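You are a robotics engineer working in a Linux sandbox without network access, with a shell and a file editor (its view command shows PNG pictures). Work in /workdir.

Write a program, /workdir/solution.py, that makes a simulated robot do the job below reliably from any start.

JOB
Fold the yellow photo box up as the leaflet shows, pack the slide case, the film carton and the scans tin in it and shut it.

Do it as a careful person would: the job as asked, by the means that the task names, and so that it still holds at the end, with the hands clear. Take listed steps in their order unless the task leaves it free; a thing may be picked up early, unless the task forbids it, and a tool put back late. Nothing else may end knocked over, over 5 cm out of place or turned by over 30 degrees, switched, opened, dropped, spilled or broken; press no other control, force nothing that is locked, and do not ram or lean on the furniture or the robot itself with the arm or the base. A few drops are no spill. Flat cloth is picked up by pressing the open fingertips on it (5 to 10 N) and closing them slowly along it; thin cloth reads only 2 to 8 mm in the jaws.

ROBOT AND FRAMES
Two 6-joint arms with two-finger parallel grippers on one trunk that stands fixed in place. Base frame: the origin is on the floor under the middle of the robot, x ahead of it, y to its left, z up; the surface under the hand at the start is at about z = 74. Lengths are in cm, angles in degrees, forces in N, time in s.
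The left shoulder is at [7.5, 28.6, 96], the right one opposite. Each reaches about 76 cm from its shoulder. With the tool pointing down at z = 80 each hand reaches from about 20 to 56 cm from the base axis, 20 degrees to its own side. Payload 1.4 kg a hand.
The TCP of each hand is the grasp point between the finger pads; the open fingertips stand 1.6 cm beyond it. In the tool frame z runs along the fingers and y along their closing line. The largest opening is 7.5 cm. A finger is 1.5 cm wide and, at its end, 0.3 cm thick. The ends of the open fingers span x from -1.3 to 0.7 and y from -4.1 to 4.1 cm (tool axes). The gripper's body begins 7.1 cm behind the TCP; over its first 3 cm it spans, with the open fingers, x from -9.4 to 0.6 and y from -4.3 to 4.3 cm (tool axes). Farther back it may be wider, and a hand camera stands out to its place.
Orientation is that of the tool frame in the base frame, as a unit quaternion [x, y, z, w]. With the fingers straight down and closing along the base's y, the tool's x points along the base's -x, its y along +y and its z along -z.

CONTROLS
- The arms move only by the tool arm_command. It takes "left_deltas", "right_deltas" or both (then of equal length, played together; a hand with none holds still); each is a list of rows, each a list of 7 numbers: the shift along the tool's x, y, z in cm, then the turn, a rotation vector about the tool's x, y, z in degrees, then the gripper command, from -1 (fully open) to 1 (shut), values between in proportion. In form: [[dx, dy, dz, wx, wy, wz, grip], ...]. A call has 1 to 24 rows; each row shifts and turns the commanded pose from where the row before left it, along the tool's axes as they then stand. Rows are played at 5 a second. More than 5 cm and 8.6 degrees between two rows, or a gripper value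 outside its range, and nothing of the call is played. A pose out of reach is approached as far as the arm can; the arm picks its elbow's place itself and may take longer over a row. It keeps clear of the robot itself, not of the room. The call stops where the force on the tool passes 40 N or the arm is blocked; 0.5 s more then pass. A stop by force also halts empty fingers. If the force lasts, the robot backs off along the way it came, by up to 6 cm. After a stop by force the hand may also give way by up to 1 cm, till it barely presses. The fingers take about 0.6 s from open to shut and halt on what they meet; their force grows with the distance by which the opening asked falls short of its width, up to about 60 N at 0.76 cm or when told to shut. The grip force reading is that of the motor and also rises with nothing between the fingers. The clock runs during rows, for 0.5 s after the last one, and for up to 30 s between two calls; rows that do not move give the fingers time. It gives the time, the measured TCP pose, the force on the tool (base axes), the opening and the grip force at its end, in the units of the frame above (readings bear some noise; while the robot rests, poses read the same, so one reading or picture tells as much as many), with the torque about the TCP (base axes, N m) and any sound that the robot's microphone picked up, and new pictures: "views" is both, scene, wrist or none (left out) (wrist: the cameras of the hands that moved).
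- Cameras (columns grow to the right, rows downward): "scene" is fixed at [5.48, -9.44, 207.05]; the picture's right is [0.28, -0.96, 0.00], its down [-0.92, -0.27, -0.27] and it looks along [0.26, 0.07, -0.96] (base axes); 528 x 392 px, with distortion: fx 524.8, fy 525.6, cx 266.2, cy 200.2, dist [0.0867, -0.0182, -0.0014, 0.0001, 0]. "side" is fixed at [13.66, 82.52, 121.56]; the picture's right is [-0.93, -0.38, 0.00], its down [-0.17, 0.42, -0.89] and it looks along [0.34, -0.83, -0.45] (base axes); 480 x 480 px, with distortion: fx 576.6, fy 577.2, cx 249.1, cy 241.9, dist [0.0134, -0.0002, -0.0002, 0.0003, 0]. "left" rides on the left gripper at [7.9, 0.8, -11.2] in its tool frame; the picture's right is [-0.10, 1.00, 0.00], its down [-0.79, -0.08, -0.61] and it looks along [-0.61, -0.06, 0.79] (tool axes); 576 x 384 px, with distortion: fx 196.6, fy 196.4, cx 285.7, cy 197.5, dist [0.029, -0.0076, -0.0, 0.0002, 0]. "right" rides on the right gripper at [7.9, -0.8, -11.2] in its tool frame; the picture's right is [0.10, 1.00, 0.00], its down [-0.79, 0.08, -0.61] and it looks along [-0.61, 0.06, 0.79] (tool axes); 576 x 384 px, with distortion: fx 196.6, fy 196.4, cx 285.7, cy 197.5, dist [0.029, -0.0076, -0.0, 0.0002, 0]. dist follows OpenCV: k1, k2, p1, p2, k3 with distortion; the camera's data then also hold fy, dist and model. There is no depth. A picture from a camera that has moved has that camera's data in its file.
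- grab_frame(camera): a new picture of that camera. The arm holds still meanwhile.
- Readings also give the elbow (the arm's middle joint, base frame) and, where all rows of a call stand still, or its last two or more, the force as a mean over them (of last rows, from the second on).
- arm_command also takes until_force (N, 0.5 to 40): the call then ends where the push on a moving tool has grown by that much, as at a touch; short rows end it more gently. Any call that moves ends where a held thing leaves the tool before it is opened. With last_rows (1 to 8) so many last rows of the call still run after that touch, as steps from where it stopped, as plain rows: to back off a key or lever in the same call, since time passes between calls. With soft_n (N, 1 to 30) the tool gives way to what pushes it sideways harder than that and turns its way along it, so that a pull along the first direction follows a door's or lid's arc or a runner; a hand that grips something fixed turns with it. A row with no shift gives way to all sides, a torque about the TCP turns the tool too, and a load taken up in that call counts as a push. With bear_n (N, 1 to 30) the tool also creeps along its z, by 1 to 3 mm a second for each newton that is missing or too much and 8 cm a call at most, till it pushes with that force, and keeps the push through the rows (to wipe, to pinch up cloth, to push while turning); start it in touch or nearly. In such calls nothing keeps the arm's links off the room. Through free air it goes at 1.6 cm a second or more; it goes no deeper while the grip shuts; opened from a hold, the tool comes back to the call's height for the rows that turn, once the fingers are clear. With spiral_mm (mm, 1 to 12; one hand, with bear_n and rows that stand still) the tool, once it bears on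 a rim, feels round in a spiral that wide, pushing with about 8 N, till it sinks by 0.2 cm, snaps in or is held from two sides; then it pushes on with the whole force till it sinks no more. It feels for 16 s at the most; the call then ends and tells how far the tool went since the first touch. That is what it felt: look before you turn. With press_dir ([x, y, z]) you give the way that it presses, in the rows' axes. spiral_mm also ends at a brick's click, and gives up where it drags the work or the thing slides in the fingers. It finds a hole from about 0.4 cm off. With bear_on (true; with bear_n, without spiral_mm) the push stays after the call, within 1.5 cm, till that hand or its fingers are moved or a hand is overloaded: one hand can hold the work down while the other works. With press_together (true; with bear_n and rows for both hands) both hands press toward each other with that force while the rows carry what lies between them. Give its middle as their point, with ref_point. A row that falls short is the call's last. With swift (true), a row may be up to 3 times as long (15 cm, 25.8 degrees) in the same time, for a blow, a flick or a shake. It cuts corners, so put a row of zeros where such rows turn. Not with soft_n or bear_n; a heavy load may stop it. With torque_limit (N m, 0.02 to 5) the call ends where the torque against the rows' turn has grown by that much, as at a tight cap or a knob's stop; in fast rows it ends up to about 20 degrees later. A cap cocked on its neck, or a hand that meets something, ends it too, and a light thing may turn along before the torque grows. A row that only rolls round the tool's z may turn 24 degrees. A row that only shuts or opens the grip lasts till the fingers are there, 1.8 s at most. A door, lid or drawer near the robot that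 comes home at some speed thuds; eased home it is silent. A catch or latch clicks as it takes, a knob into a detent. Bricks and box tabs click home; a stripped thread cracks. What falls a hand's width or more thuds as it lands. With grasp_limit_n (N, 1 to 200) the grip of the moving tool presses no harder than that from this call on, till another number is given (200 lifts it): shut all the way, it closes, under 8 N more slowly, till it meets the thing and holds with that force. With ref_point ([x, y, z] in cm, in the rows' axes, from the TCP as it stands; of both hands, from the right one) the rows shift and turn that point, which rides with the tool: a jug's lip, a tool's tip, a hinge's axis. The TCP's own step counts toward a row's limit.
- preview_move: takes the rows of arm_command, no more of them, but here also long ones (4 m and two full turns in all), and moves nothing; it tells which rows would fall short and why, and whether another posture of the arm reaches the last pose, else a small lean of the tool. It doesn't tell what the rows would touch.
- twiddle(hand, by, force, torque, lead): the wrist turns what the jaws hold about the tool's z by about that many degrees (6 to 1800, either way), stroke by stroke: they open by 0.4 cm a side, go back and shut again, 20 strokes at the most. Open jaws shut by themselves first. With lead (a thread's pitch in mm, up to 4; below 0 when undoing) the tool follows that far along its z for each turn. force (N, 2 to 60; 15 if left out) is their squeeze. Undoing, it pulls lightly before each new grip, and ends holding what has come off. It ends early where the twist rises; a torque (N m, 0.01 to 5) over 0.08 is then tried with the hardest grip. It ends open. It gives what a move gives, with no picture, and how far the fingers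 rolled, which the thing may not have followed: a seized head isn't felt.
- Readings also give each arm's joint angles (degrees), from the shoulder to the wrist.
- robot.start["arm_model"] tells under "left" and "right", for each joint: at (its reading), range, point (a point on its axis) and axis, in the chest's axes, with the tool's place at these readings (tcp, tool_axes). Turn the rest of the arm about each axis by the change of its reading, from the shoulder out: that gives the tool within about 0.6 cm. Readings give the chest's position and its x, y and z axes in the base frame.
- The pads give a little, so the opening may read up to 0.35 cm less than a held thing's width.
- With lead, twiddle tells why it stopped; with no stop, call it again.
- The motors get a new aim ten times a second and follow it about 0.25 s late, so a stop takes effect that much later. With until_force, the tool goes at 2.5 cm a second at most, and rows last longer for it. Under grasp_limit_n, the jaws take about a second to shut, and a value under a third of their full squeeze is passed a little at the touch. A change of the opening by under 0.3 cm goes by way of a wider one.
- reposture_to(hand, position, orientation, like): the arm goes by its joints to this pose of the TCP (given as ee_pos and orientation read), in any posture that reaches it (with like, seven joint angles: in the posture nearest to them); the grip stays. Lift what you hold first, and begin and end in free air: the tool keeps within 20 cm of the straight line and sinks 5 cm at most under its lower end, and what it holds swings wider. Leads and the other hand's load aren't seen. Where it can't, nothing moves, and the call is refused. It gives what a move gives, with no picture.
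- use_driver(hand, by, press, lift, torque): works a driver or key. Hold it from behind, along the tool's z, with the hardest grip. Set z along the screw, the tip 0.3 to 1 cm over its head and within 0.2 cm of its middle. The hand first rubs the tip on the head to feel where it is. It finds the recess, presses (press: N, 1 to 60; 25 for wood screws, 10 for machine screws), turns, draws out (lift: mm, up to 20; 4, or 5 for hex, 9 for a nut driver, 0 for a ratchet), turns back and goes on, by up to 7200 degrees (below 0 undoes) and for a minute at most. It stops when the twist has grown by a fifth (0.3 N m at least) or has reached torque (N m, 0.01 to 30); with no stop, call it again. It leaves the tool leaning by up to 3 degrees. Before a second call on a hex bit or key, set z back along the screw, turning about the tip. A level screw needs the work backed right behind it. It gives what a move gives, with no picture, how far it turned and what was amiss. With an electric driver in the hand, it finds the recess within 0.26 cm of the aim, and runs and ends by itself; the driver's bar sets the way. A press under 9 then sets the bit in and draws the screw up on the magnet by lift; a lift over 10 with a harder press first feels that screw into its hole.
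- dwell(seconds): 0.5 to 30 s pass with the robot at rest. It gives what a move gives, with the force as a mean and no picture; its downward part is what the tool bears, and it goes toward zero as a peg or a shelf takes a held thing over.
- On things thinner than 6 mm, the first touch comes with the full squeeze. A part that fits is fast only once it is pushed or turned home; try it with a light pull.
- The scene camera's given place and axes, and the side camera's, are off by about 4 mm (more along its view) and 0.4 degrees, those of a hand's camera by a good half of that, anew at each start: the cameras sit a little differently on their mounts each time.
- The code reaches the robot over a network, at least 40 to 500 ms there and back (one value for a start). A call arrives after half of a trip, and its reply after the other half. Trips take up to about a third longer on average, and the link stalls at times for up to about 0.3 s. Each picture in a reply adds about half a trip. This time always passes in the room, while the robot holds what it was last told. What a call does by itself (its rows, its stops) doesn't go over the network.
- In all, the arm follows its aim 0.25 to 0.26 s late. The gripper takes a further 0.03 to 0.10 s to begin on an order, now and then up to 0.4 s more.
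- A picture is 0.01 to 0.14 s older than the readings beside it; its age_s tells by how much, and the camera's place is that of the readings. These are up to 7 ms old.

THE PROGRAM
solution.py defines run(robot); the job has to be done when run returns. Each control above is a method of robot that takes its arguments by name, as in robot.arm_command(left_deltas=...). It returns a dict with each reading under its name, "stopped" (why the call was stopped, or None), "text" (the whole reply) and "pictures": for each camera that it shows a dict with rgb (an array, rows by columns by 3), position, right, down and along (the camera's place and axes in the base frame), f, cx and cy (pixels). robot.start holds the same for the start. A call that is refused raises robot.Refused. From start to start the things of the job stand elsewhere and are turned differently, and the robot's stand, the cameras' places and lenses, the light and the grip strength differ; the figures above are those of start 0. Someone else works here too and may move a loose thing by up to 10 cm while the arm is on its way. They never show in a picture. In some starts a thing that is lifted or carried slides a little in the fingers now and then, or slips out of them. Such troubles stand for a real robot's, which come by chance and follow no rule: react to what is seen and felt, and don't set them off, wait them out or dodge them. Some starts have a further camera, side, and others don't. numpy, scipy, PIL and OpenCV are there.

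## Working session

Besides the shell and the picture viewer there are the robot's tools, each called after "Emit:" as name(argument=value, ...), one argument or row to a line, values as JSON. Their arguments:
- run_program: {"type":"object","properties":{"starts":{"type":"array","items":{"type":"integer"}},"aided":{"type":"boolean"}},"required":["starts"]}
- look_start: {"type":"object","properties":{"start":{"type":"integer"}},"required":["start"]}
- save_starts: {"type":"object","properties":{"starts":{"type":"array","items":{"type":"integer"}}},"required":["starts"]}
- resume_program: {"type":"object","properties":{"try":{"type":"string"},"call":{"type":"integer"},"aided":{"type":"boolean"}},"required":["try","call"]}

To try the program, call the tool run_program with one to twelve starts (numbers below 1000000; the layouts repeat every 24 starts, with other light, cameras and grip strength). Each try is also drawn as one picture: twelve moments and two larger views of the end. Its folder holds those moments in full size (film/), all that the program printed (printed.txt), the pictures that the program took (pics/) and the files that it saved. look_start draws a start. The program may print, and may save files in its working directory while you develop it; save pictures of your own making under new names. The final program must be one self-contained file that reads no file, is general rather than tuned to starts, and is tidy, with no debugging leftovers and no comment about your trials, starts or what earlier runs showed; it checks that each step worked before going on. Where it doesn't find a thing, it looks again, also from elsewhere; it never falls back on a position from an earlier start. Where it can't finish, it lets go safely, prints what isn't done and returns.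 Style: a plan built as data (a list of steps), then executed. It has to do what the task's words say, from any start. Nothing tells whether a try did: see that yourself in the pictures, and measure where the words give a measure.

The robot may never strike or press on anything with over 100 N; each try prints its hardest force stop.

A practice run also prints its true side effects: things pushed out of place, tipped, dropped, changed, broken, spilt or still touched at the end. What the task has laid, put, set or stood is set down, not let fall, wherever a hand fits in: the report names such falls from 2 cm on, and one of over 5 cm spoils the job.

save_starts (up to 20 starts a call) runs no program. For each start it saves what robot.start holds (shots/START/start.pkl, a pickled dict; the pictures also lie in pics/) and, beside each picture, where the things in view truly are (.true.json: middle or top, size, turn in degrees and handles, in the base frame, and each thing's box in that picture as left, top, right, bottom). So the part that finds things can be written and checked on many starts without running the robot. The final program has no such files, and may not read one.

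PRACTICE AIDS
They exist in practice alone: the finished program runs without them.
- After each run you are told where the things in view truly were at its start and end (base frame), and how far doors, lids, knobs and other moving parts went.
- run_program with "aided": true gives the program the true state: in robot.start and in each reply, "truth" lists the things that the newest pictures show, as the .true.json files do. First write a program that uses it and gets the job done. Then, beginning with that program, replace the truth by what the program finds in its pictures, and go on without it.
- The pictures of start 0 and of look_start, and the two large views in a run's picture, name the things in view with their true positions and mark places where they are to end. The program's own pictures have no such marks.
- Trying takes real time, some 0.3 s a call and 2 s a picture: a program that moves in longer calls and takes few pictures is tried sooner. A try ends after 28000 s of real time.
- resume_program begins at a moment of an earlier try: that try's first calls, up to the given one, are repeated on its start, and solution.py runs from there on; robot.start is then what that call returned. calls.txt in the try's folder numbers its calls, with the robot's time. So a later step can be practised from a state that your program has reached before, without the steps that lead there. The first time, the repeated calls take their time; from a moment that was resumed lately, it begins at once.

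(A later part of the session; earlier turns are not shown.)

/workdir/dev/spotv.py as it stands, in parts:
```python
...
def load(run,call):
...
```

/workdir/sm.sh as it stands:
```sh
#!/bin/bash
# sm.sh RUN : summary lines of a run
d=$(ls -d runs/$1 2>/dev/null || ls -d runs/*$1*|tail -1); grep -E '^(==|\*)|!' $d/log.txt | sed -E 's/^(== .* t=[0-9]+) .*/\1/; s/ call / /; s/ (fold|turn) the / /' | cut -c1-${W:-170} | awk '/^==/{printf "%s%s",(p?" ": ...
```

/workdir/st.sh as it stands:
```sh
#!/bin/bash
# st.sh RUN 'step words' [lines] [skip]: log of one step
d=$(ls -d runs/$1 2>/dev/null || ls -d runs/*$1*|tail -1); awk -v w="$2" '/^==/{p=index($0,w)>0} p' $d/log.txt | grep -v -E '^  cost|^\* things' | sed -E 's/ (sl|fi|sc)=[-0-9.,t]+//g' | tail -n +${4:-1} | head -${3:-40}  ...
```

```bash
cd /workdir && for s in 29 32 36; do echo "--- $s"; W=120 ./st.sh 048_start$s 'roll the inner' 22 13; done
```

```text
--- 29
241 r a0.0 I[-3.0 4.1] O[1.2 3.9] r-3 F[2 2 3] g4.2 FW=87 WT=23 IW=99
242 l [0.3 2.8 10.9] F[1 -1 -1] g7.5 LS=88 RS=89 LBE=92 RBE=91 FW=86
243 r a0.0 I[-3.2 3.1] O[0.4 3.1] r1 F[4 2 3] g3.6 RS=84 LFE=93 RFE=90 FW=90 WT=20 IW=112
244 r a0.0 I[-2.9 2.7] O[0.5 2.8] r0 F[3 -1 2] g3.4 !stopped in row 2 (right hand): the held thing left the tool; the co
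245 r a0.1 I[-2.7 2.3] O[0.5 2.4] r1 F[-2 1 8] g3.2 RFE=90 FW=90 WT=23 IW=120 B=40.1,4.3,0
246 r a0.1 I[-2.0 1.9] O[0.6 1.9] r1 F[-0 0 9] g2.6 RS=86 LFE=90 WT=29 IW=124 B=40.1,4.4,0
247 r a-0.0 I[-0.4 1.6] O[0.4 1.6] r0 F[1 -1 -0] g0.9 RS=87 FW=91 WT=56 IW=123 B=40.1,4.5,1
248 r a-0.5 I[-0.8 1.6] O[0.1 1.6] r-0 F[3 1 1] g0.9 RS=88 FW=90 WT=59 IW=120 BW=-1 B=40.9,4.8,1
249 r a-0.2 I[-0.6 1.9] O[0.3 1.9] r0 F[2 1 18] g0.9 WT=61 IW=119 BW=0 B=40.6,4.7,1,z74.5,t2
250 r a-0.1 I[-0.4 1.7] O[0.5 1.7] r1 F[1 -2 23] g0.9 WT=68 IW=112
251 r a0.0 I[-0.5 1.6] O[0.4 1.6] r1 F[-0 -1 26] g0.9 !heard: click, click LS=89 RS=89 WT=81 IW=99 B=40.6,4.7,0,z74.4,t2
252 r a0.1 I[-1.4 1.6] O[1.1 1.6] r1 F[-4 -3 -2] g2.5 WT=83 IW=97 B=40.5,4.9,1
253 r a-0.2 I[-2.0 8.9] O[2.1 9.0] r1 F[-3 -2 -1] g4.0 
* decide 0 FW=89 WT=76 IW=104 
--- 32
274 r a-0.1 I[-3.8 4.9] O[1.5 4.1] r-8 F[0 2 5] g5.4 LS=92 LBE=111 RBE=115 FW=90 WT=13 IW=92 B=43.4,0.0,-15
275 r a0.0 I[-3.1 4.1] O[1.1 3.8] r-4 F[2 2 4] g4.2 LBE=112 RBE=116 FW=86 WT=12 IW=111
276 l [0.3 2.8 10.0] F[0 1 -1] g7.5 LS=89 RS=88 RFE=92 LBE=86 RBE=86 IW=112
277 r a-0.1 I[-3.7 3.1] O[0.2 3.1] r0 F[1 3 4] g3.9 LS=85 RS=85 LFE=90 RFE=90 RBE=85 FW=89 WT=9 IW=121 B=43.3,0.0,-15
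278 r a-0.1 I[-3.0 2.4] O[0.2 2.4] r0 F[-0 1 9] g3.1 LS=86 RS=86 FW=90 WT=13 IW=128 B=43.3,-0.2,-15
279 r a-0.1 I[-2.4 1.8] O[0.3 1.8] r-0 F[-2 -2 6] g2.6 LBE=85 WT=24 IW=127 B=43.3,-0.3,-14
280 r a-0.1 I[-1.1 1.8] O[0.1 1.8] r-0 F[-1 -0 3] g1.2 LS=87 RS=87 WT=48 IW=124 B=43.3,-0.1,-14
281 r a-0.3 I[-1.2 1.9] O[-0.2 1.9] r-1 F[-0 1 6] g1.0 LS=88 RS=88 WT=57 IW=121 B=43.8,0.0,-14
282 r a-0.1 I[-0.8 2.0] O[0.1 2.0] r0 F[1 2 17] g1.0 WT=60 IW=119 B=43.6,-0.1,-14,z74.3,t1
283 r a0.1 I[-0.6 1.6] O[0.4 1.6] r1 F[1 -2 25] g0.9 !heard: click, click LS=89 RS=89 WT=80 IW=100 BW=-1 B=43.6,-0.1,-14
284 r a0.0 I[-1.6 1.6] O[0.8 1.6] r0 F[-3 -3 -1] g2.5 WT=81 IW=98 BW=0 B=43.5,0.2,-14
285 r a-0.1 I[-2.0 8.9] O[1.9 8.9] r-0 F[-3 -4 -1] g4.0 
* decide 0 FW=90 WT=77 IW=105 
--- 36
275 r a-0.1 I[-3.2 4.1] O[1.1 3.8] r-4 F[-0 0 3] g4.2 RFE=94 FW=88 WT=18 IW=104
276 l [0.5 2.6 10.4] F[-1 0 -2] g7.5 LS=89 RFE=93 LBE=85 RBE=89 WT=17 IW=105 B=34.9,8.4,0
277 r a-0.1 I[-3.3 3.2] O[0.4 3.2] r1 F[1 4 5] g3.7 LS=86 RS=84 LFE=92 RFE=91 FW=90 WT=15 IW=116
278 r a0.0 I[-2.9 2.5] O[0.4 2.6] r0 F[-2 1 12] g3.3 LS=85 RS=85 LFE=90 RFE=90 RBE=88 WT=21 IW=119
279 r a-0.0 I[-2.3 2.1] O[0.5 2.1] r-0 F[-2 -1 13] g2.8 LS=86 RS=86 WT=29 IW=120
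280 r a-0.2 I[-0.9 1.9] O[0.0 1.9] r-0 F[2 1 1] g0.9 LS=87 RS=87 FW=91 WT=54 IW=124 B=35.0,8.9,1
281 r a-0.2 I[-0.8 2.0] O[0.1 2.0] r-1 F[2 1 4] g0.9 LS=88 RS=88 FW=90 WT=59 IW=120 BW=-1 B=35.3,9.0,1,t1
282 r a-0.1 I[-0.7 2.2] O[0.2 2.2] r0 F[3 0 20] g0.9 WT=61 IW=119 BW=0 B=35.3,8.9,1,z74.3,t1
283 r a-0.0 I[-0.6 1.8] O[0.3 1.8] r1 F[2 -0 27] g0.9 WT=67 IW=113
284 r a0.1 I[-0.6 1.5] O[0.4 1.5] r1 F[2 -1 28] g0.9 !heard: click, click LS=89 RS=89 WT=82 IW=98 B=35.3,8.9,1
285 r a-0.1 I[-1.6 1.5] O[0.9 1.5] r0 F[-4 -4 -1] g2.5 WT=84 IW=95 B=35.2,9.2,1
286 r a-0.1 I[-2.1 8.9] O[1.9 8.9] r-0 F[-2 -3 -1] g4.0 
* decide 0 FW=89 WT=76 IW=104 
```

```bash
cd /workdir && for s in 25 39; do echo "--- $s"; W=120 ./st.sh 048_start$s 'roll the inner' 90 13 | grep -E '^[0-9]+ r a|\*|look' | cut -c1-118 | awk '{print}' | head -48; done
```

```text
--- 25
220 r a0.1 I[-3.3 4.4] O[0.9 4.0] r-4 F[-1 -1 6] g4.2 FW=91 WT=50 IW=66
222 r a0.0 I[-3.3 3.3] O[0.3 3.3] r0 F[2 2 4] g3.7 RFE=93 LBE=93 FW=91 WT=59 IW=71
223 r a0.1 I[-2.8 2.3] O[0.4 2.4] r1 F[-0 1 7] g3.2 RS=87 LFE=93 RFE=92 FW=90 WT=61 IW=85 B=37.7,2.3,-4
224 r a0.1 I[-2.1 1.9] O[0.4 1.9] r0 F[-1 -2 4] g2.5 LFE=90 RFE=90 FW=89 WT=60 IW=98 B=37.7,2.6,-4
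225 r a0.0 I[-0.7 1.8] O[0.1 1.8] r-1 F[-2 -3 0] g0.8 RS=88 RBE=93 FW=90 WT=64 IW=116 B=37.7,2.7,-4
226 r a-0.4 I[-0.9 1.9] O[-0.1 1.9] r-1 F[1 1 6] g0.9 WT=63 IW=117 BW=-1 B=38.8,2.8,-4,t1
227 r a-0.3 I[-0.8 2.0] O[0.0 2.0] r0 F[1 1 21] g0.8 BW=0 B=38.8,2.8,-4,z74.3,t1
228 r a-0.2 I[-0.6 1.7] O[0.2 1.7] r1 F[1 2 27] g0.8 
229 r a-0.1 I[-0.5 1.5] O[0.3 1.5] r1 F[2 2 27] g0.8 IW=116
230 r a0.1 I[-0.9 1.6] O[0.2 1.6] r-0 F[-0 1 28] g1.1 WT=70 IW=108 B=38.8,2.9,-4
231 r a-0.2 I[-1.1 2.1] O[0.0 2.1] r-1 F[-2 -1 19] g1.1 
232 r a0.0 I[-0.8 1.6] O[0.3 1.6] r-1 F[-2 -1 28] g1.1 
233 r a-0.4 I[-1.6 1.6] O[0.8 1.6] r-0 F[-5 -2 2] g2.5 FW=89 WT=66 IW=104 B=38.6,2.8,-2
234 r a-0.1 I[-2.0 8.7] O[2.1 8.7] r0 F[-2 -2 -0] g4.0 RS=86 LFE=89 RFE=88 FW=52 WT=39 IW=69 B=38.0,2.4,-4
* decide 1 FW=53 WT=39 IW=67 
* RECOVER Failed('the inner wall does not stay in')
238 look scene moved [-0.1 -0.0 -0.3] err [-1.1 0.1 -0.9] 552 LS:85>92(88) 
242 look left moved [0.0 -0.3 0.2] err [-1.0 -0.2 -0.8] 260 RBE:92>88(93) 
249 r a0.0 I[7.9 10.7] O[12.9 7.3] r-34 F[-0 -1 0] g6.0 RS=92 RFE=89 LBE=115 RBE=116
250 look right moved [0.1 0.2 0.1] err [-0.9 0.1 -0.7] 366 LBE:89>89(115) RBE:88>89(116) 
251 r a0.2 I[-1.6 6.8] O[4.6 2.6] r-35 F[-0 0 2] g7.5 WT=40
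252 r a0.0 I[-5.5 5.5] O[0.0 3.6] r-19 F[2 5 -1] g5.8 LFE=90 RFE=90 LBE=118 FW=89 WT=39 B=38.0,2.5,-5
253 r a-0.0 I[-3.2 4.1] O[1.1 3.8] r-4 F[2 1 2] g4.3 FW=79 WT=45 IW=80
255 r a-0.0 I[-3.2 3.0] O[0.5 3.1] r1 F[1 2 2] g3.7 LS=90 RS=90 LBE=93 FW=85 WT=44 IW=94 B=38.0,2.6,-5
256 r a-0.1 I[-2.8 2.2] O[0.4 2.2] r0 F[0 -1 3] g3.2 LS=89 RS=89 LFE=89 FW=87 WT=52 IW=96
257 r a-0.1 I[-2.2 1.7] O[0.2 1.7] r-0 F[1 1 3] g2.4 LFE=90 RFE=90 RBE=93 FW=88 WT=56 IW=104 B=38.0,2.7,-5
258 r a-0.2 I[-0.7 1.6] O[0.1 1.6] r-0 F[1 1 -0] g0.8 FW=90 WT=62 IW=117 BW=-1 B=38.1,2.6,-4,z74.4
259 r a-0.6 I[-0.9 1.7] O[-0.0 1.7] r-0 F[2 2 3] g0.9 B=38.9,2.9,-4,z74.3,t1
260 r a-0.4 I[-0.7 1.9] O[0.2 1.9] r-0 F[0 0 20] g0.8 BW=0 B=38.9,2.8,-3,z74.5,t2
261 r a-0.3 I[-0.6 1.7] O[0.3 1.7] r0 F[-1 -0 27] g0.8 WT=63 BW=-1
262 r a-0.2 I[-0.5 1.4] O[0.3 1.5] r0 F[0 -0 28] g0.8 
263 r a-0.0 I[-1.0 1.8] O[0.2 1.8] r-1 F[-1 -1 28] g1.2 LS=88 RS=88 WT=70 IW=108 BW=0 B=38.9,2.9,-3
264 r a-0.2 I[-1.1 2.1] O[0.0 2.1] r-1 F[-2 -1 18] g1.2 
265 r a-0.0 I[-0.9 1.7] O[0.2 1.7] r-1 F[-3 -2 27] g1.2 IW=107
266 r a-0.3 I[-1.7 1.6] O[0.8 1.6] r-0 F[-4 -2 1] g2.5 FW=89 WT=63 IW=102 B=38.5,2.6,-1
267 r a-0.3 I[-2.0 8.8] O[2.0 8.8] r-0 F[-3 -3 -2] g4.0 RS=86 LFE=89 RFE=88 FW=52 WT=40 IW=70 B=38.2,2.2,-4
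* decide 1 FW=53 WT=40 IW=68 
* RECOVER Failed('the inner wall does not stay in')
271 look scene moved [-0.1 -0.0 -0.1] err [-1.0 -0.0 -0.4] 534 LS:85>92(88) RW=1
275 look left moved [0.0 -0.1 0.1] err [-0.9 -0.1 -0.3] 255 RBE:91>88(93) 
280 r a0.0 I[8.0 10.7] O[12.9 7.3] r-34 F[0 -0 2] g6.0 RS=92 RFE=89 LBE=115 RBE=117 FW=51
281 look right moved [0.1 0.1 -0.0] err [-1.0 0.1 -0.3] 362 LBE:88>89(115) RBE:88>89(117) 
282 r a0.0 I[-1.4 7.0] O[4.7 2.7] r-35 F[2 1 2] g7.5 
283 r a-0.1 I[-5.7 5.7] O[-0.2 3.8] r-19 F[2 3 -0] g5.8 LFE=90 RFE=90 LBE=119 RBE=118 FW=90 B=38.3,2.3,-5
284 r a-0.1 I[-3.4 4.1] O[1.0 3.8] r-4 F[2 1 3] g4.3 LBE=120 FW=79 WT=44 IW=82
286 r a-0.1 I[-3.2 3.1] O[0.4 3.2] r1 F[1 3 2] g3.7 LS=90 RS=90 FW=85 WT=44 IW=94 B=38.3,2.3,-5
287 r a-0.1 I[-2.8 2.1] O[0.3 2.2] r1 F[1 1 3] g3.1 LS=89 RS=89 LFE=89 RBE=93 FW=87 WT=53 IW=97
288 r a-0.1 I[-2.2 1.6] O[0.1 1.6] r0 F[1 1 2] g2.3 LFE=90 RFE=90 FW=89 WT=56 IW=105 B=38.3,2.4,-4
--- 39
226 r a-0.1 I[7.4 7.6] O[12.3 4.2] r-35 F[-1 -0 2] g6.0 
227 r a-0.3 I[-3.7 4.8] O[1.6 4.0] r-8 F[1 1 4] g5.4 LBE=119 RBE=119 FW=91 WT=14 IW=102
228 r a-0.2 I[-3.4 4.1] O[0.8 3.7] r-4 F[-0 0 4] g4.2 RS=85 RFE=89 LBE=120 FW=89 WT=13 IW=116
230 r a-0.2 I[-3.8 3.2] O[-0.0 3.2] r-0 F[1 2 6] g3.7 LS=85 RS=84 LFE=90 RFE=90 FW=90 WT=12 IW=121 B=43.5,-0.6,-16
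231 r a-0.1 I[-3.3 2.9] O[-0.2 2.8] r-1 F[1 1 2] g3.1 !stopped in row 2 (right hand): the held thing left the tool; th
232 r a-0.1 I[-3.2 2.2] O[0.1 2.2] r-0 F[-1 -1 5] g3.3 LS=86 RS=86 LBE=88 WT=20 IW=126 B=43.6,-0.7,-16
233 r a-0.2 I[-2.4 1.8] O[0.1 1.8] r-0 F[-2 -1 5] g2.5 LS=87 WT=31 IW=125
234 r a-0.1 I[-0.8 1.7] O[-0.0 1.7] r-0 F[-0 -1 0] g0.8 LS=88 RS=88 FW=91 WT=56 IW=123 BW=-1 B=43.4,-0.6,-16,z74.3,t1
235 r a-0.5 I[-0.9 1.9] O[-0.1 1.9] r-1 F[1 -0 7] g0.9 FW=90 WT=59 IW=120 B=44.4,-0.7,-16,z74.3,t1
236 r a-0.4 I[-0.5 2.1] O[0.3 2.1] r1 F[2 1 26] g0.8 WT=60 BW=0 B=44.3,-0.8,-15,z74.5,t2
237 r a-0.4 I[-0.4 1.6] O[0.4 1.6] r1 F[4 1 30] g0.9 IW=119 BW=-1 B=44.4,-0.8,-15,z74.5,t2
238 r a-0.4 I[-0.5 1.5] O[0.4 1.5] r1 F[2 -1 35] g0.9 WT=61
239 r a-0.1 I[-0.8 1.7] O[0.3 1.7] r0 F[1 2 30] g1.1 RBE=91 WT=70 IW=109 BW=0 B=44.4,-0.7,-15
240 r a-0.3 I[-0.9 2.3] O[0.2 2.3] r-0 F[-0 1 23] g1.1 IW=108
241 r a-0.1 I[-0.8 1.6] O[0.3 1.6] r0 F[1 1 31] g1.1 
242 r a-0.5 I[-1.5 1.8] O[0.9 1.8] r0 F[-3 -1 7] g2.5 WT=69 IW=109 B=44.4,-0.6,-15
243 r a0.2 I[-2.0 8.8] O[2.0 8.9] r0 F[-2 -2 0] g4.0 LS=83 RS=76 LFE=88 RFE=87 FW=52 WT=37 IW=70 B=43.1,-1.2,-16
* decide 1 FW=51 WT=42 IW=71 
* RECOVER Failed('the inner wall does not stay in')
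247 look scene moved [-0.9 -0.4 -1.5] err [-0.0 0.3 0.4] 573 LS:85>91(83) LBE:92>87(88) RS:85>79(76) RFE:90>86(87) 
251 look left moved [-0.3 0.1 0.0] err [-0.3 0.4 0.5] 268 
257 r a0.0 I[8.0 10.6] O[13.0 7.2] r-34 F[-2 -0 -0] g6.0 LS=92 RS=82 LBE=114 RBE=116
258 look right moved [0.1 0.1 -0.1] err [-0.5 0.6 1.4] 376 LBE:89>89(114) RBE:92>92(116) 
259 r a0.3 I[-1.6 6.8] O[4.5 2.5] r-35 F[2 2 1] g7.5 RS=83 LFE=89 LBE=116 RBE=117 WT=38 IW=71
260 r a0.0 I[-5.8 5.8] O[-0.4 3.8] r-20 F[2 4 0] g5.8 RS=85 LFE=90 RFE=94 LBE=121 RBE=120 FW=87 WT=37 IW=69 B=43.7,-0.
261 r a-0.2 I[-3.8 4.1] O[0.5 3.7] r-5 F[1 0 3] g4.2 RS=87 RFE=89 LBE=123 RBE=121 FW=82 WT=39 IW=86
263 r a-0.1 I[-3.3 3.0] O[0.4 3.0] r1 F[1 4 3] g3.7 FW=86 WT=46 IW=93 B=43.5,-1.3,-16
264 r a-0.1 I[-2.9 2.1] O[0.2 2.1] r0 F[2 1 4] g3.1 LS=86 RS=86 LFE=90 RFE=90 LBE=88 FW=89 WT=49 IW=101 B=43.5,-1.3,-1
265 r a-0.1 I[-2.6 1.6] O[0.1 1.5] r-0 F[2 0 1] g2.7 LS=87 RS=87 RBE=91 WT=50 IW=107 B=43.5,-1.2,-16
266 r a0.1 I[-0.8 1.5] O[0.0 1.5] r0 F[-1 -0 -2] g0.8 LS=88 RS=88 FW=90 WT=59 IW=121 BW=-1 B=43.3,-1.2,-16,t1
267 r a-0.5 I[-1.0 1.7] O[-0.1 1.7] r-0 F[1 1 3] g0.9 WT=60 IW=120 B=44.4,-1.2,-16,t1
268 r a-0.5 I[-0.7 2.2] O[0.1 2.2] r0 F[3 1 23] g0.8 IW=119 BW=0 B=44.4,-1.2,-16,z74.7,t3
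269 r a-0.3 I[-0.6 1.6] O[0.2 1.7] r0 F[2 2 27] g0.9 WT=61 BW=-1
270 r a-0.3 I[-0.6 1.5] O[0.3 1.5] r0 F[2 -1 31] g0.9 B=44.4,-1.2,-16,z74.6,t3
271 r a-0.3 I[-1.2 2.1] O[0.2 2.1] r-1 F[0 1 11] g1.4 !heard: click, click | stopped in row 2 (right hand): the force 
272 r a-0.5 I[-1.6 1.4] O[0.9 1.4] r0 F[-3 -2 11] g2.5 B=44.5,-1.1,-15
273 r a-0.1 I[-1.9 8.1] O[2.1 8.2] r1 F[-3 -3 -0] g4.0 B=44.4,-1.1,-16
* decide 0 FW=90 WT=76 IW=103 
```

```bash
cd /workdir && cat > /tmp/a.py <<'E'
import pickle,glob
for s,a,b in ((25,224,233),(39,233,242),(29,246,252),(32,279,284),(36,279,285)):
    rec=pickle.load(open(f'runs/048_start{s}/rec.pkl','rb'))
    print(s)
    for n in range(a,b+1):
        (name,k),r=rec[n]
        T={x['name'].replace('yellow photo box ',''):x for x in (r['truth']['things'] if isinstance(r['truth'],dict) else r['truth'])}
        print(' ',n,len(k.get('right_deltas',[])),k.get('grasp_limit_n'),r['right_finger_gap'],r['right_grip_force'],r['right_contact_force'],r['right_wrist_torque'],[T[x]['now'] for x in('front wall','wall top','inner wall')],T['yellow photo box']['tilt'])
E
python3 /tmp/a.py
```

```text
25
  224 1 None 2.45 2.2 [1.2, 1.7, 3.7] [0.03, -0.01, -0.04] [88.7, 60.5, 98.0] 0
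  225 8 30 0.85 35.6 [1.9, 2.4, 0.5] [-0.09, 0.07, -0.04] [90.3, 63.7, 116.0] 0
  226 6 8 0.87 36.0 [-1.5, -0.5, 5.5] [-0.16, -0.5, -0.03] [90.3, 63.0, 116.7] 1
  227 6 None 0.85 35.7 [-0.6, -1.1, 21.0] [-0.22, -2.79, -0.21] [90.3, 63.0, 116.7] 1
  228 5 None 0.85 35.5 [-1.4, -1.5, 27.0] [-0.23, -3.55, -0.1] [90.3, 63.2, 116.6] 1
  229 4 None 0.85 35.6 [-1.8, -1.4, 26.7] [-0.27, -3.74, -0.09] [90.3, 63.3, 116.4] 1
  230 4 None 1.1 0.4 [0.2, -1.5, 27.8] [-0.1, -3.03, -0.03] [89.8, 69.9, 108.4] 0
  231 6 None 1.1 0.7 [1.9, 0.6, 18.9] [-0.11, -2.08, 0.04] [89.8, 69.9, 108.3] 0
  232 6 None 1.1 0.4 [2.3, 0.7, 27.6] [-0.15, -3.13, -0.01] [89.8, 70.0, 108.1] 0
  233 4 None 2.48 0.2 [4.8, 2.0, 1.8] [0.05, -0.21, -0.02] [89.2, 65.6, 104.1] 0
39
  233 1 None 2.53 8.2 [1.8, 0.9, 5.3] [-0.05, 0.05, -0.05] [90.4, 31.2, 125.0] 0
  234 8 30 0.84 32.7 [0.5, 1.0, 0.4] [-0.08, -0.27, 0.05] [90.6, 56.3, 123.0] 1
  235 6 8 0.86 33.7 [-1.3, 0.4, 6.6] [-0.23, -0.51, 0.08] [90.5, 59.0, 120.4] 1
  236 6 None 0.84 32.9 [-2.4, -0.4, 26.1] [-0.9, -3.48, -0.1] [90.5, 59.9, 119.6] 2
  237 6 None 0.86 32.7 [-4.2, -0.4, 30.2] [-1.07, -4.0, 0.01] [90.5, 60.3, 119.2] 2
  238 4 None 0.86 32.5 [-1.9, 1.6, 34.9] [-1.16, -4.51, -0.02] [90.5, 60.6, 119.0] 2
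  239 4 None 1.12 0.2 [-1.7, -1.2, 30.5] [-0.75, -3.47, -0.09] [89.8, 69.9, 108.6] 0
  240 6 None 1.14 0.0 [0.1, -0.7, 22.8] [-0.59, -2.63, -0.01] [89.8, 69.8, 108.5] 0
  241 7 None 1.14 0.6 [-1.7, -0.7, 31.4] [-0.77, -3.56, -0.07] [89.8, 69.9, 108.4] 0
  242 3 None 2.49 0.1 [3.6, 0.0, 7.4] [-0.1, -0.89, -0.11] [90.4, 68.8, 109.4] 0
29
  246 2 None 2.6 7.6 [0.3, -0.3, 9.2] [0.07, 0.06, -0.02] [90.1, 28.9, 123.8] 0
  247 8 30 0.88 25.0 [-0.6, 0.6, -0.1] [-0.06, 0.04, -0.06] [90.6, 55.6, 123.1] 0
  248 6 8 0.9 8.7 [-2.7, -1.2, 1.2] [-0.04, -0.16, -0.04] [90.5, 59.3, 120.1] 0
  249 6 None 0.9 8.2 [-2.3, -0.7, 17.5] [-0.05, -2.26, -0.08] [90.5, 60.7, 118.8] 2
  250 6 None 0.9 9.3 [-0.8, 2.0, 23.1] [-0.06, -2.89, 0.18] [90.2, 67.5, 112.5] 2
  251 4 None 0.92 9.7 [0.1, 0.9, 25.8] [-0.01, -3.25, 0.15] [89.9, 81.0, 99.4] 2
  252 5 None 2.52 0.0 [4.4, 3.2, -2.1] [0.0, 0.04, -0.02] [89.5, 82.6, 96.6] 0
32
  279 1 None 2.63 12.5 [2.6, 1.7, 6.3] [-0.12, 0.04, -0.09] [90.4, 24.2, 126.9] 0
  280 8 30 1.18 22.4 [1.3, 0.1, 2.9] [-0.03, -0.1, -0.01] [90.5, 48.4, 124.2] 0
  281 6 8 1.0 6.9 [0.1, -1.4, 5.5] [-0.04, 0.0, -0.01] [90.5, 56.7, 120.7] 0
  282 6 None 0.96 2.8 [-1.5, -1.7, 17.0] [-0.54, -2.14, -0.2] [90.5, 59.5, 119.2] 1
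  283 6 None 0.93 5.2 [-0.5, 1.9, 24.7] [-0.83, -3.03, 0.13] [89.6, 80.4, 100.0] 1
  284 3 None 2.48 0.1 [4.1, 2.1, -1.3] [0.01, 0.03, 0.01] [89.5, 80.6, 98.5] 0
36
  279 1 None 2.81 10.4 [2.0, 0.6, 13.1] [0.02, -0.03, -0.03] [89.8, 28.7, 120.3] 0
  280 8 30 0.92 26.0 [-1.9, -1.2, 0.9] [-0.01, 0.01, -0.03] [90.6, 53.6, 123.9] 0
  281 6 8 0.89 10.9 [-2.2, -1.1, 3.6] [-0.07, -0.2, 0.0] [90.5, 59.4, 120.0] 1
  282 6 None 0.89 10.7 [-2.5, -0.5, 20.1] [0.05, -2.62, -0.14] [90.5, 60.7, 118.8] 1
  283 6 None 0.89 11.3 [-2.1, 0.3, 26.9] [0.09, -3.65, -0.01] [90.4, 67.2, 112.7] 1
  284 4 None 0.92 10.9 [-2.1, 0.6, 27.5] [0.08, -3.79, 0.06] [90.0, 82.1, 98.4] 0
  285 3 None 2.54 0.1 [4.2, 3.8, -1.3] [0.02, 0.02, 0.03] [89.5, 83.9, 95.3] 0
```

```bash
cd /workdir && for s in 25 29; do echo "--- $s"; W=150 ./st.sh 048_start$s 'shut the lid' 42 6; done
```

```text
--- 25
497 r [-0.1 -8.4 4.3] F[1 1 1] g0.0 
  stance left [  0.   8.   5. 270.] right
499 l a-0.0 I[20.6 13.3] r-38 F[-2 -1 0] g0.0 / [-0.1 -8.4 4.3][1 -1 0] B=37.8,6.2,3
500 look left moved [-0.0 -0.0 0.1] err [-0.7 0.1 0.0] 218 WT:90>90(83) IW:90>90(96) RW:92>91(87) 
501 l a-0.2 I[14.3 5.6] r-38 F[0 -1 2] g0.0 / [-0.1 -8.4 4.3][0 -0 1]
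502 l a0.0 I[6.5 8.8] r-40 F[2 1 -1] g0.0 / [-0.1 -8.4 4.3][0 -0 0] BW=56 LID=1
503 l a0.1 I[2.1 10.9] r-40 F[2 2 -1] g0.0 / [-0.1 -8.4 4.3][0 -1 1] BW=80 LID=3
504 l a-0.1 I[-1.9 10.5] r-40 F[0 3 0] g0.0 / [-0.1 -8.4 4.3][0 -2 0] BW=91 LID=20 B=37.8,6.2,3,z74.3,t1
505 l a-0.1 I[-3.2 9.6] r-39 F[-1 3 3] g0.0 / [-0.1 -8.4 4.3][-0 -3 1] LID=35 B=37.8,6.1,3
506 l a-0.1 I[-3.9 8.9] r-39 F[-0 0 3] g0.0 / [-0.1 -8.4 4.3][0 -2 2] BW=90 LID=46
507 l a-0.0 I[-4.3 8.4] r-39 F[-0 1 3] g0.0 / [-0.1 -8.4 4.3][0 -2 0] LID=52
508 l a-0.0 I[-4.7 7.8] r-38 F[-3 1 3] g0.0 / [-0.1 -8.4 4.3][0 -2 0] LID=60
509 l a-0.0 I[-4.7 7.8] r-38 F[1 1 2] g0.0 / [-0.1 -8.4 4.3][0 -1 0] LID=61
510 r [0.0 -12.5 12.0] F[1 1 -2] g0.0 / [-0.0 2.9 7.8][1 -0 2] 
511 look right moved [-0.1 -0.0 0.1] err [-0.8 0.2 0.1] 305 WT:90>90(83) IW:90>89(96) 
512 l a0.0 I[-4.8 7.7] r-38 F[1 -0 2] g0.0 / [0.1 -12.6 12.0][0 -0 -2] LID=63
513 r [-0.1 -9.0 10.2] F[-1 0 1] g0.0 / [0.0 2.9 7.7][2 1 3] 
514 r [-0.0 -5.6 8.1] F[-3 -5 0] g0.0 / [0.0 3.0 7.5][-2 2 4] BW=88 LID=67 FLAP=120
515 l a0.0 I[-4.9 7.2] r-38 F[-1 2 6] g0.0 / [-0.1 -5.8 7.2][-2 -4 1] BW=89 LID=70 FLAP=124
516 l a0.0 I[-4.8 6.3] r-38 F[-1 2 6] g0.0 / [-0.1 -6.9 6.7][-2 -4 1] LBE=89 RBE=89 BW=87 LID=85 FLAP=92 RW=88 B=37.8,6.2,3
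517 l a0.1 I[-4.8 5.6] r-38 F[-1 -0 7] g0.0 / [-0.2 -9.6 6.5][2 2 -1] LBE=90 RBE=90 BW=88 LID=93 FLAP=87
518 r [-0.1 -12.3 11.8] F[-0 1 -1] g0.0 / [0.1 2.8 5.5][0 -1 5] LS=90 RS=90 LID=94 FLAP=86
* decide 0 BW=89 LID=91 FLAP=88 
520 l a0.0 I[-5.0 5.4] r-39 F[-2 2 10] g0.0 / [-0.1 -12.5 11.9][-1 -0 -1] BW=89
521 l a-0.0 I[-5.1 5.3] r-39 F[-2 1 10] g0.0 / [-0.1 -12.5 11.9][1 -1 -1] 
522 l a0.0 I[-5.0 5.3] r-39 F[0 -0 10] g0.0 / [-0.1 -12.5 11.9][1 1 -1] 
523 l a0.0 I[-5.0 5.3] r-39 F[1 1 10] g0.0 / [-0.1 -12.5 12.0][1 0 -1]
524 l a-0.2 I[-4.7 6.4] r-37 F[1 -0 -1] g0.0 / [-0.1 -12.5 12.0][1 -0 -0] BW=88 LID=95 FLAP=85
525 l a0.1 I[-1.9 12.0] r-38 F[-0 0 -2] g0.0 / [-0.1 -12.5 12.0][1 -1 -0] 
528 l a-10.2 I[29.4 21.2] r153 F[2 1 0] g0.0 
* decide 0 BW=88 LID=93 FLAP=88 
--- 29
425 r [-0.1 -8.2 4.2] F[-1 -0 1] g0.0 
  stance left [  0.   8.   0. 270.] right
427 l a-0.0 I[20.8 12.9] r-37 F[-2 -1 0] g0.0 / [-0.1 -8.2 4.2][1 -0 2] 
428 look left moved [0.0 0.0 -0.1] err [-1.7 -0.8 -0.5] 298 WT:91>91(82) IW:90>90(97) RBE:90>90(84) 
429 l a-0.2 I[14.6 4.9] r-38 F[-2 0 2] g0.0 / [-0.1 -8.2 4.2][1 -0 0] 
430 l a0.1 I[6.5 8.8] r-40 F[3 1 -2] g0.0 / [-0.1 -8.2 4.2][1 -0 0] RBE=87 BW=57 LID=0
431 l a0.0 I[2.3 10.6] r-40 F[-0 0 -2] g0.0 / [-0.1 -8.2 4.2][0 1 0] RBE=89 BW=81 LID=3
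432 l a-0.1 I[-1.8 10.4] r-39 F[-1 3 1] g0.0 / [-0.0 -8.3 4.1][-0 -2 0] RFE=91 RBE=90 BW=90 LID=26 B=41.4,3.6,3,z74.4,t2
433 l a-0.1 I[-3.2 9.6] r-38 F[-0 3 3] g0.0 / [-0.0 -8.4 4.0][-0 -1 0] LID=42 B=41.5,3.4,3
434 l a-0.1 I[-3.8 8.9] r-38 F[-1 1 4] g0.0 / [-0.0 -8.4 4.0][1 -1 0] LID=51
435 l a-0.1 I[-4.2 8.2] r-38 F[-1 1 4] g0.0 / [-0.0 -8.4 4.0][-1 -2 0] LID=62
436 l a-0.1 I[-4.5 7.6] r-38 F[-1 1 6] g0.0 / [-0.0 -8.4 4.0][-1 -3 -0] LID=72
437 l a-0.1 I[-4.5 7.6] r-38 F[2 3 4] g0.0 / [-0.0 -8.4 4.0][-0 -2 0] RFE=90 FLAP=58
438 r [-0.0 -12.4 11.7] F[1 -0 -2] g0.0 / [-0.1 3.1 7.5][-3 2 3] LID=73 FLAP=56
439 look right moved [0.3 -0.0 0.3] err [-1.6 -0.5 -0.2] 276 WT:91>91(82) IW:90>90(97) LID:64>73(73) 
440 l a-0.2 I[-4.5 7.4] r-38 F[-2 0 3] g0.0 / [-0.3 -12.2 11.7][1 -0 -2] LID=75
441 r [-0.1 -9.0 9.8] F[-2 -1 2] g0.0 / [-0.2 3.2 7.4][-3 1 4] 
442 r [0.0 -5.4 8.2] F[-3 -2 2] g0.0 / [-0.1 3.3 7.1][-2 2 3] LBE=89 RBE=89 BW=87 LID=83 B=41.5,3.7,3
443 l a-0.1 I[-4.7 6.8] r-38 F[-3 1 5] g0.0 / [0.1 -5.4 7.6][-0 -0 2] LBE=91 RBE=91 BW=90 LID=84 FLAP=53
444 l a-0.2 I[-4.8 6.6] r-39 F[-2 4 8] g0.0 / [-0.0 -6.4 7.2][0 1 2] RBE=92 LID=85 FLAP=44
445 l a-0.2 I[-4.9 6.4] r-40 F[-4 4 14] g0.0 / [-0.3 -9.7 6.6][-1 1 -1] LID=86 FLAP=34 B=41.5,3.5,3
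446 r [-0.0 -12.2 11.9] F[0 -0 -1] g0.0 / [-0.2 2.7 6.4][-3 4 11]
* decide 1 BW=93 LID=84 FLAP=44 
448 l a-0.1 I[-4.8 7.6] r-37 F[2 1 -1] g0.0 / [-0.3 -12.3 12.0][0 0 -2] RBE=91 BW=88 LID=77 FLAP=45 B=41.6,3.5,3
449 r [-0.1 -12.5 11.8] F[1 -1 -2] g0.0 / [-0.1 2.9 7.6][0 1 -0] B=41.5,3.5,3
450 look right moved [0.1 0.0 -1.0] err [-1.4 -0.5 -0.1] 227 WT:91>91(82) IW:90>90(97) LID:64>76(77) 
451 l a-0.1 I[-4.6 7.5] r-37 F[-2 1 2] g0.0 / [0.0 -12.5 11.8][-0 -0 -2] LID=78 B=41.6,3.5,3
452 r [-0.2 -8.9 9.9] F[-1 -0 1] g0.0 / [-0.1 3.1 7.5][1 -1 3] B=41.5,3.5,3
453 r [-0.0 -4.8 8.3] F[-2 -2 2] g0.0 / [-0.2 3.2 7.4][-1 -0 0] LBE=89 RBE=89 BW=87 LID=82 FLAP=52 B=41.5,4.4,4
454 l a-0.2 I[-4.8 6.9] r-38 F[-3 1 3] g0.0 / [-0.0 -4.9 7.6][-1 -0 2] LBE=90 RBE=90 BW=89 LID=85
455 l a-0.3 I[-5.0 6.6] r-39 F[-0 3 8] g0.0 / [-0.2 -6.2 7.2][-2 0 1] BW=90 FLAP=40
456 l a-0.3 I[-5.1 6.4] r-40 F[-2 6 14] g0.0 / [-0.1 -9.6 6.8][1 -0 1] LID=86 FLAP=30
457 r [-0.1 -12.5 11.7] F[-0 0 -2] g0.0 / [-0.3 2.6 6.4][-2 4 12] FLAP=28 B=41.5,4.3,4
* decide 1 BW=93 LID=84 FLAP=45 
459 l a-0.1 I[-5.4 7.8] r-37 F[1 1 -1] g0.0 / [-0.4 -13.2 11.7][1 0 -2] BW=88 LID=78 FLAP=45 B=41.6,4.3,4
460 r [-0.1 -12.5 11.8] F[0 -0 -2] g0.0 / [-0.1 2.2 7.8][2 -0 -1] LID=77
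461 look right moved [-0.1 0.3 -0.9] err [-1.7 -0.3 -0.5] 225 WT:91>91(82) IW:90>90(97) LID:64>76(77) 
462 l a-0.1 I[-5.5 7.8] r-37 F[-3 1 2] g0.0 / [0.2 -12.8 11.8][-0 -1 -2] 
463 r [-0.0 -9.1 9.8] F[-0 -0 2] g0.0 / [-0.1 2.1 7.8][-3 0 3] 
464 r [0.2 -4.3 8.3] F[-4 -2 2] g0.0 / [-0.3 2.2 7.7][-2 1 1] RBE=89 BW=87 LID=82 FLAP=54 B=41.5,6.0,4
465 l a-0.3 I[-5.7 7.1] r-37 F[-1 2 3] g0.0 / [0.0 -4.5 7.6][-1 -0 1] RBE=90 BW=89 LID=85 FLAP=52
466 l a-0.2 I[-5.9 6.8] r-39 F[-2 3 7] g0.0 / [-0.4 -6.4 7.0][-1 0 0] BW=90 LID=86 FLAP=39 B=41.5,5.9,4
```

```bash
cd /workdir && ./sm.sh 048_start46 | head -40; ls runs/048_start46/pics | head -5; ls runs/048_start46/ | head -30
```

```text
* things sl[50.0 23.6 -63.3]e[-0.1 -0.4 -0.3] fi[57.9 -2.6 -94.2]e[-0.0 -0.6 -0.2] sc[35.2 -7.7 0.0]e[-0.3 -0.6 -84.0]
* box [26.3 20.4 32.6] leaflet [32.0 44.7 41.8] edge [42, 17, 13] 3s
== right side up 7 t=4 == left side up 48 t=93
* things sl[50.2 24.0 -63.3]e[0.1 -0.0 -0.3] fi[58.1 -2.3 -94.2]e[0.2 -0.3 -0.2] sc[35.5 -7.4 0.0]e[-0.0 -0.3 -84.0]
* place [37 6 30] 70s
* aside film carton right [48.0 -20.0 -90.0] 4.8 tilt 48 skew 0
* spot sl[50.2 24.0 -63.3]e[0.1 -0.0 -0.3] fi[57.5 -2.5 -95.6]e[-0.4 -0.5 -1.6] sc[35.5 -7.4 0.0]e[-0.0 -0.3 -84.0]
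* spot sl[50.2 24.0 -63.3]e[0.1 -0.0 -0.3] fi[48.0 -19.8 -91.4]e[-0.9 -0.4 -2.4] sc[35.5 -7.4 0.0]e[-0.0 -0.3 -84.0]
* aside scans tin left [54.0 10.0 30.0] 4.8 tilt 8 skew 0
* spot sl[50.2 24.0 -63.3]e[0.1 -0.0 -0.3] fi[48.0 -19.8 -91.4]e[-0.9 -0.4 -2.4] sc[35.0 -7.6 0.0]e[-0.5 -0.5 -84.0]
* spot sl[50.2 24.0 -63.3]e[0.1 -0.0 -0.3] fi[48.0 -19.8 -91.4]e[-0.9 -0.4 -2.4] sc[54.2 10.1 30.0]e[-0.1 -0.8 -85.0]
* carried [36.9 6.2 32.2]
* RECOVER Failed('the left side does not stay up')
* things sl[43.2 24.3 -52.0]e[-0.1 -0.3 -1.0] fi[48.4 -20.1 -90.0]e[-0.5 -0.7 -1.0] sc[54.1 10.4 0.0]e[-0.3 -0.6 65.0]
== lift the edge of the inner wall 191 t=382 == left back ear in 221 t=428
* things sl[44.0 25.1 -53.4]e[-0.1 -0.3 -0.4] fi[48.4 -20.1 -90.0]e[-0.5 -0.7 -1.0] sc[54.7 11.0 0.0]e[-0.4 -0.7 64.0]
* place [34 0 5] 17s
* aside slide case left [58.0 -12.0 -30.0] 7.3 tilt 48 skew 0
* spot sl[46.1 22.6 -53.4]e[2.0 -2.8 -0.4] fi[48.4 -20.1 -90.0]e[-0.5 -0.7 -1.0] sc[54.7 11.0 0.0]e[-0.4 -0.7 64.0]
* RECOVER Failed('the slide case has moved')
* things sl[44.0 25.1 -54.8]e[-0.1 -0.3 -1.8] fi[48.4 -20.0 -90.0]e[-0.5 -0.6 -1.0] sc[54.8 11.1 0.0]e[-0.3 -0.6 64.0]
* things sl[44.1 25.1 -53.4]e[-0.0 -0.3 -0.4] fi[48.4 -20.0 -90.0]e[-0.5 -0.6 -1.0] sc[54.8 11.2 0.0]e[-0.3 -0.5 64.0]
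* place [34 0 5] 13s
* aside slide case left [58.0 -12.0 -30.0] 7.3 tilt 48 skew 0
* spot sl[46.2 22.6 -53.4]e[2.1 -2.8 -0.4] fi[48.4 -20.0 -90.0]e[-0.5 -0.6 -1.0] sc[54.8 11.2 0.0]e[-0.3 -0.5 64.0]
* RECOVER Failed('the slide case has moved')
* things sl[44.1 25.0 -54.8]e[0.0 -0.4 -1.8] fi[48.5 -20.1 -90.0]e[-0.4 -0.7 -1.0] sc[54.9 11.0 0.0]e[-0.2 -0.7 64.0]
* things sl[44.1 25.0 -54.8]e[0.0 -0.4 -1.8] fi[48.5 -20.1 -90.0]e[-0.4 -0.7 -1.0] sc[54.9 11.0 0.0]e[-0.2 -0.7 64.0]
* place [40 -6 5] 11s
* aside slide case left [58.0 22.0 0.0] 7.3 tilt 16 skew 0
* spot sl[45.0 24.1 -53.4]e[0.9 -1.3 -0.4] fi[48.5 -20.1 -90.0]e[-0.4 -0.7 -1.0] sc[54.9 11.0 0.0]e[-0.2 -0.7 64.0]
* spot sl[58.1 22.4 0.0]e[1.3 -0.3 0.0] fi[48.5 -20.1 -90.0]e[-0.4 -0.7 -1.0] sc[54.9 11.0 0.0]e[-0.2 0.0 64.0]
* drag [-9.0 0.1 0.0]
* things sl[57.0 22.2 -1.4]e[0.2 -0.5 -1.4] fi[38.8 -20.5 -92.8]e[-0.6 -0.8 -2.8] sc[54.9 11.0 0.0]e[-0.2 0.0 64.0]
* drag [-8.9 1.1 0.0]
269 r [-27.0 -17.2 3.6] F[2 -1 -1] g0.0 !heard: thud fi=1.1,-78.9,1.9,108
* RECOVER Failed('the film carton was not found')
== END 287 t=590
Stopped: the box was not seen. Not done: turn the left back ear in; turn the right back ear in; turn the left front ear in; turn the right front ear in; fold the front wall up; set the left side uprig
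000_left.json
000_left.png
000_right.json
000_right.png
000_scene.json
calls.txt
film
film.png
log.txt
pics
printed.txt
prior_10.pkl
prior_103.pkl
prior_112.pkl
prior_121.pkl
prior_130.pkl
prior_139.pkl
prior_148.pkl
prior_157.pkl
prior_16.pkl
prior_164.pkl
prior_168.pkl
prior_176.pkl
prior_183.pkl
prior_190.pkl
prior_195.pkl
prior_203.pkl
prior_211.pkl
prior_22.pkl
prior_220.pkl
prior_229.pkl
prior_238.pkl
prior_28.pkl
prior_287.pkl
prior_34.pkl
```

View /workdir/shots/22/pics/000_scene.png

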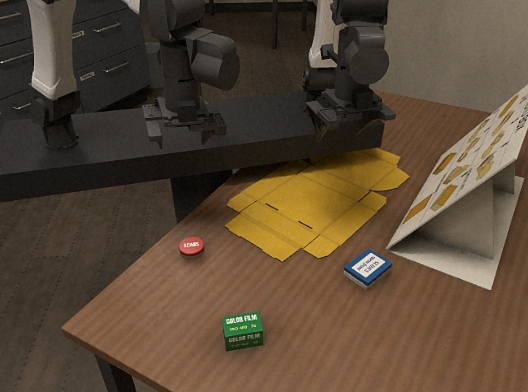

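```bash
cd /workdir && cat dev/spotv.py; grep -n -B1 '^\* spot' runs/048_start46/log.txt | cut -c1-60 | head -24; ls runs/048_start46/view_2*
```

```text
# spotv.py RUN CALL thing : re-does a spot and overlays fit (red) and truth in box frame (cyan)
import sys,glob,pickle,json,re
for f in sorted(glob.glob('src/[a-g]_*.py')): exec(open(f).read())
np.set_printoptions(suppress=True,precision=1,linewidth=200)
from PIL import Image
def tthings(r):
    t=r.get('truth') or []
    if isinstance(t,dict): t=t['things']
    return {x['name']:x for x in t}
def load(run,call):
    d='runs/'+run; rec=pickle.load(open(d+'/rec.pkl','rb'))
    bd,arms,name,th=pickle.load(open(f'{d}/view_{call}.pkl','rb'))
    pics=sorted(glob.glob(d+'/pics/*.png'),key=lambda f:int(f.split('/')[-1].split('_')[0]))
    pics=[p for p in pics if not p.split('/')[-1].startswith('000')]
    k=sum(len(r.get('pictures',{})) for c,r in rec[1:call])
    pic=dict(rec[call][1]['pictures'][name]); pic['rgb']=np.array(Image.open(pics[k]).convert('RGB'))
    T={}
    for c,r in rec[:call+1]: T.update(tthings(r))
    class R:
        def grab_frame(s,camera): return {'pictures':{camera:pic}}
    job=Job.__new__(Job); job.robot=R(); job.belief=Belief.__new__(Belief); job.belief.__dict__.update(bd)
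    class A:
        def joints(s,h): return arms[h][0]
        def gap(s,h): return arms[h][1]
        def spheres(s,h): return arm_spheres(h,joints_for(h,*job.belief.true_pose(h,arms[h][0]))[0],arms[h][1])
    job.arms=A(); job.things=make_things()
    for t,(a,b) in zip(job.things,th): t.place,t.packed=a,b
    return job,name,T,pic
def tplace(t): return np.array([*t['centre'][:2],t['yaw']])
if __name__=='__main__':
    job,name,T,pic=load(sys.argv[1],int(sys.argv[2])); thing=[t for t in job.things if sys.argv[3] in t.name][0]
    keep={}
    f=Thing.fit
    def fit(s,c,g,sp,fl=0,h=0): keep.update(c=c,h=h,fl=fl); return f(s,c,g,sp,fl,h)
    Thing.fit=fit
    job.spot(name,thing); c=keep['c']; v=c.view
    tb=job.in_box_frame(tplace(T[thing.name]),tplace(T['yellow photo box']))
    print('fit',job.in_box_frame(thing.place),'true',tb)
    ims=[pic['rgb'].copy(),np.dstack([c.own[thing],c.white,keep['h']]).__mul__(255).astype(np.uint8)]
    ims=[cv2.resize(np.ascontiguousarray(i),None,fx=3,fy=3) for i in ims]
    for pl,col in ((thing.place,(255,0,0)),(job.in_room(tb),(0,255,255))):
        px=v.project(v.local(thing.at(pl,thing.corners,keep['fl'])))*3+1
        for i in ims: cv2.polylines(i,[cv2.convexHull(px.astype(np.int32))],True,col,1)
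    m=px.mean(0).astype(int); x0,y0=max(m[0]-250,0),max(m[1]-250,0)
    Image.fromarray(np.hstack([i[y0:y0+500,x0:x0+500] for i in ims])).save('/tmp/m.png')
51-52 r [15.2 -35.3 7.2] F[-6 2 0] g7.5 
52:* spot sl[50.2 24.0 -63.3]e[0.1 -0.0 -0.3] fi[57.5 -2.5 -
--
63-64 r [-2.1 -45.2 6.8] F[-1 0 -2] g4.8 
64:* spot sl[50.2 24.0 -63.3]e[0.1 -0.0 -0.3] fi[48.0 -19.8 
--
66-67 l [-5.9 -28.2 5.6] F[-0 4 0] g7.5 
67:* spot sl[50.2 24.0 -63.3]e[0.1 -0.0 -0.3] fi[48.0 -19.8 
--
75-76 l [18.8 -22.6 5.5] F[-2 4 -1] g5.9 
76:* spot sl[50.2 24.0 -63.3]e[0.1 -0.0 -0.3] fi[48.0 -19.8 
--
228-225 l [13.0 7.8 8.3] F[-0 0 2] g7.5 RBE=-9
229:* spot sl[46.1 22.6 -53.4]e[2.0 -2.8 -0.4] fi[48.4 -20.1
--
236-234 l [12.8 8.1 8.3] F[-1 -1 1] g7.5 
237:* spot sl[46.2 22.6 -53.4]e[2.1 -2.8 -0.4] fi[48.4 -20.0
--
244-242 l [12.6 8.6 8.0] F[-2 2 0] g7.5 
245:* spot sl[45.0 24.1 -53.4]e[0.9 -1.3 -0.4] fi[48.5 -20.1
--
256-254 l [21.7 -2.3 7.8] F[0 0 -2] g6.8 RS=86 RBE=-5 BW=-1 
257:* spot sl[58.1 22.4 0.0]e[1.3 -0.3 0.0] fi[48.5 -20.1 -9
runs/048_start46/view_2.pkl
runs/048_start46/view_203.pkl
runs/048_start46/view_211.pkl
runs/048_start46/view_22.pkl
runs/048_start46/view_220.pkl
runs/048_start46/view_223.pkl
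runs/048_start46/view_226.pkl
runs/048_start46/view_229.pkl
runs/048_start46/view_230.pkl
runs/048_start46/view_231.pkl
runs/048_start46/view_235.pkl
runs/048_start46/view_238.pkl
runs/048_start46/view_239.pkl
runs/048_start46/view_240.pkl
runs/048_start46/view_243.pkl
runs/048_start46/view_255.pkl
runs/048_start46/view_265.pkl
runs/048_start46/view_272.pkl
runs/048_start46/view_275.pkl
runs/048_start46/view_28.pkl
runs/048_start46/view_280.pkl
runs/048_start46/view_285.pkl
runs/048_start46/view_287.pkl
```

```bash
cd /workdir && python3 dev/spotv.py 048_start46 226 slide
```

```text
fit [ 13.    5.2 -91.4] true [ 13.    8.1 -92. ]
```

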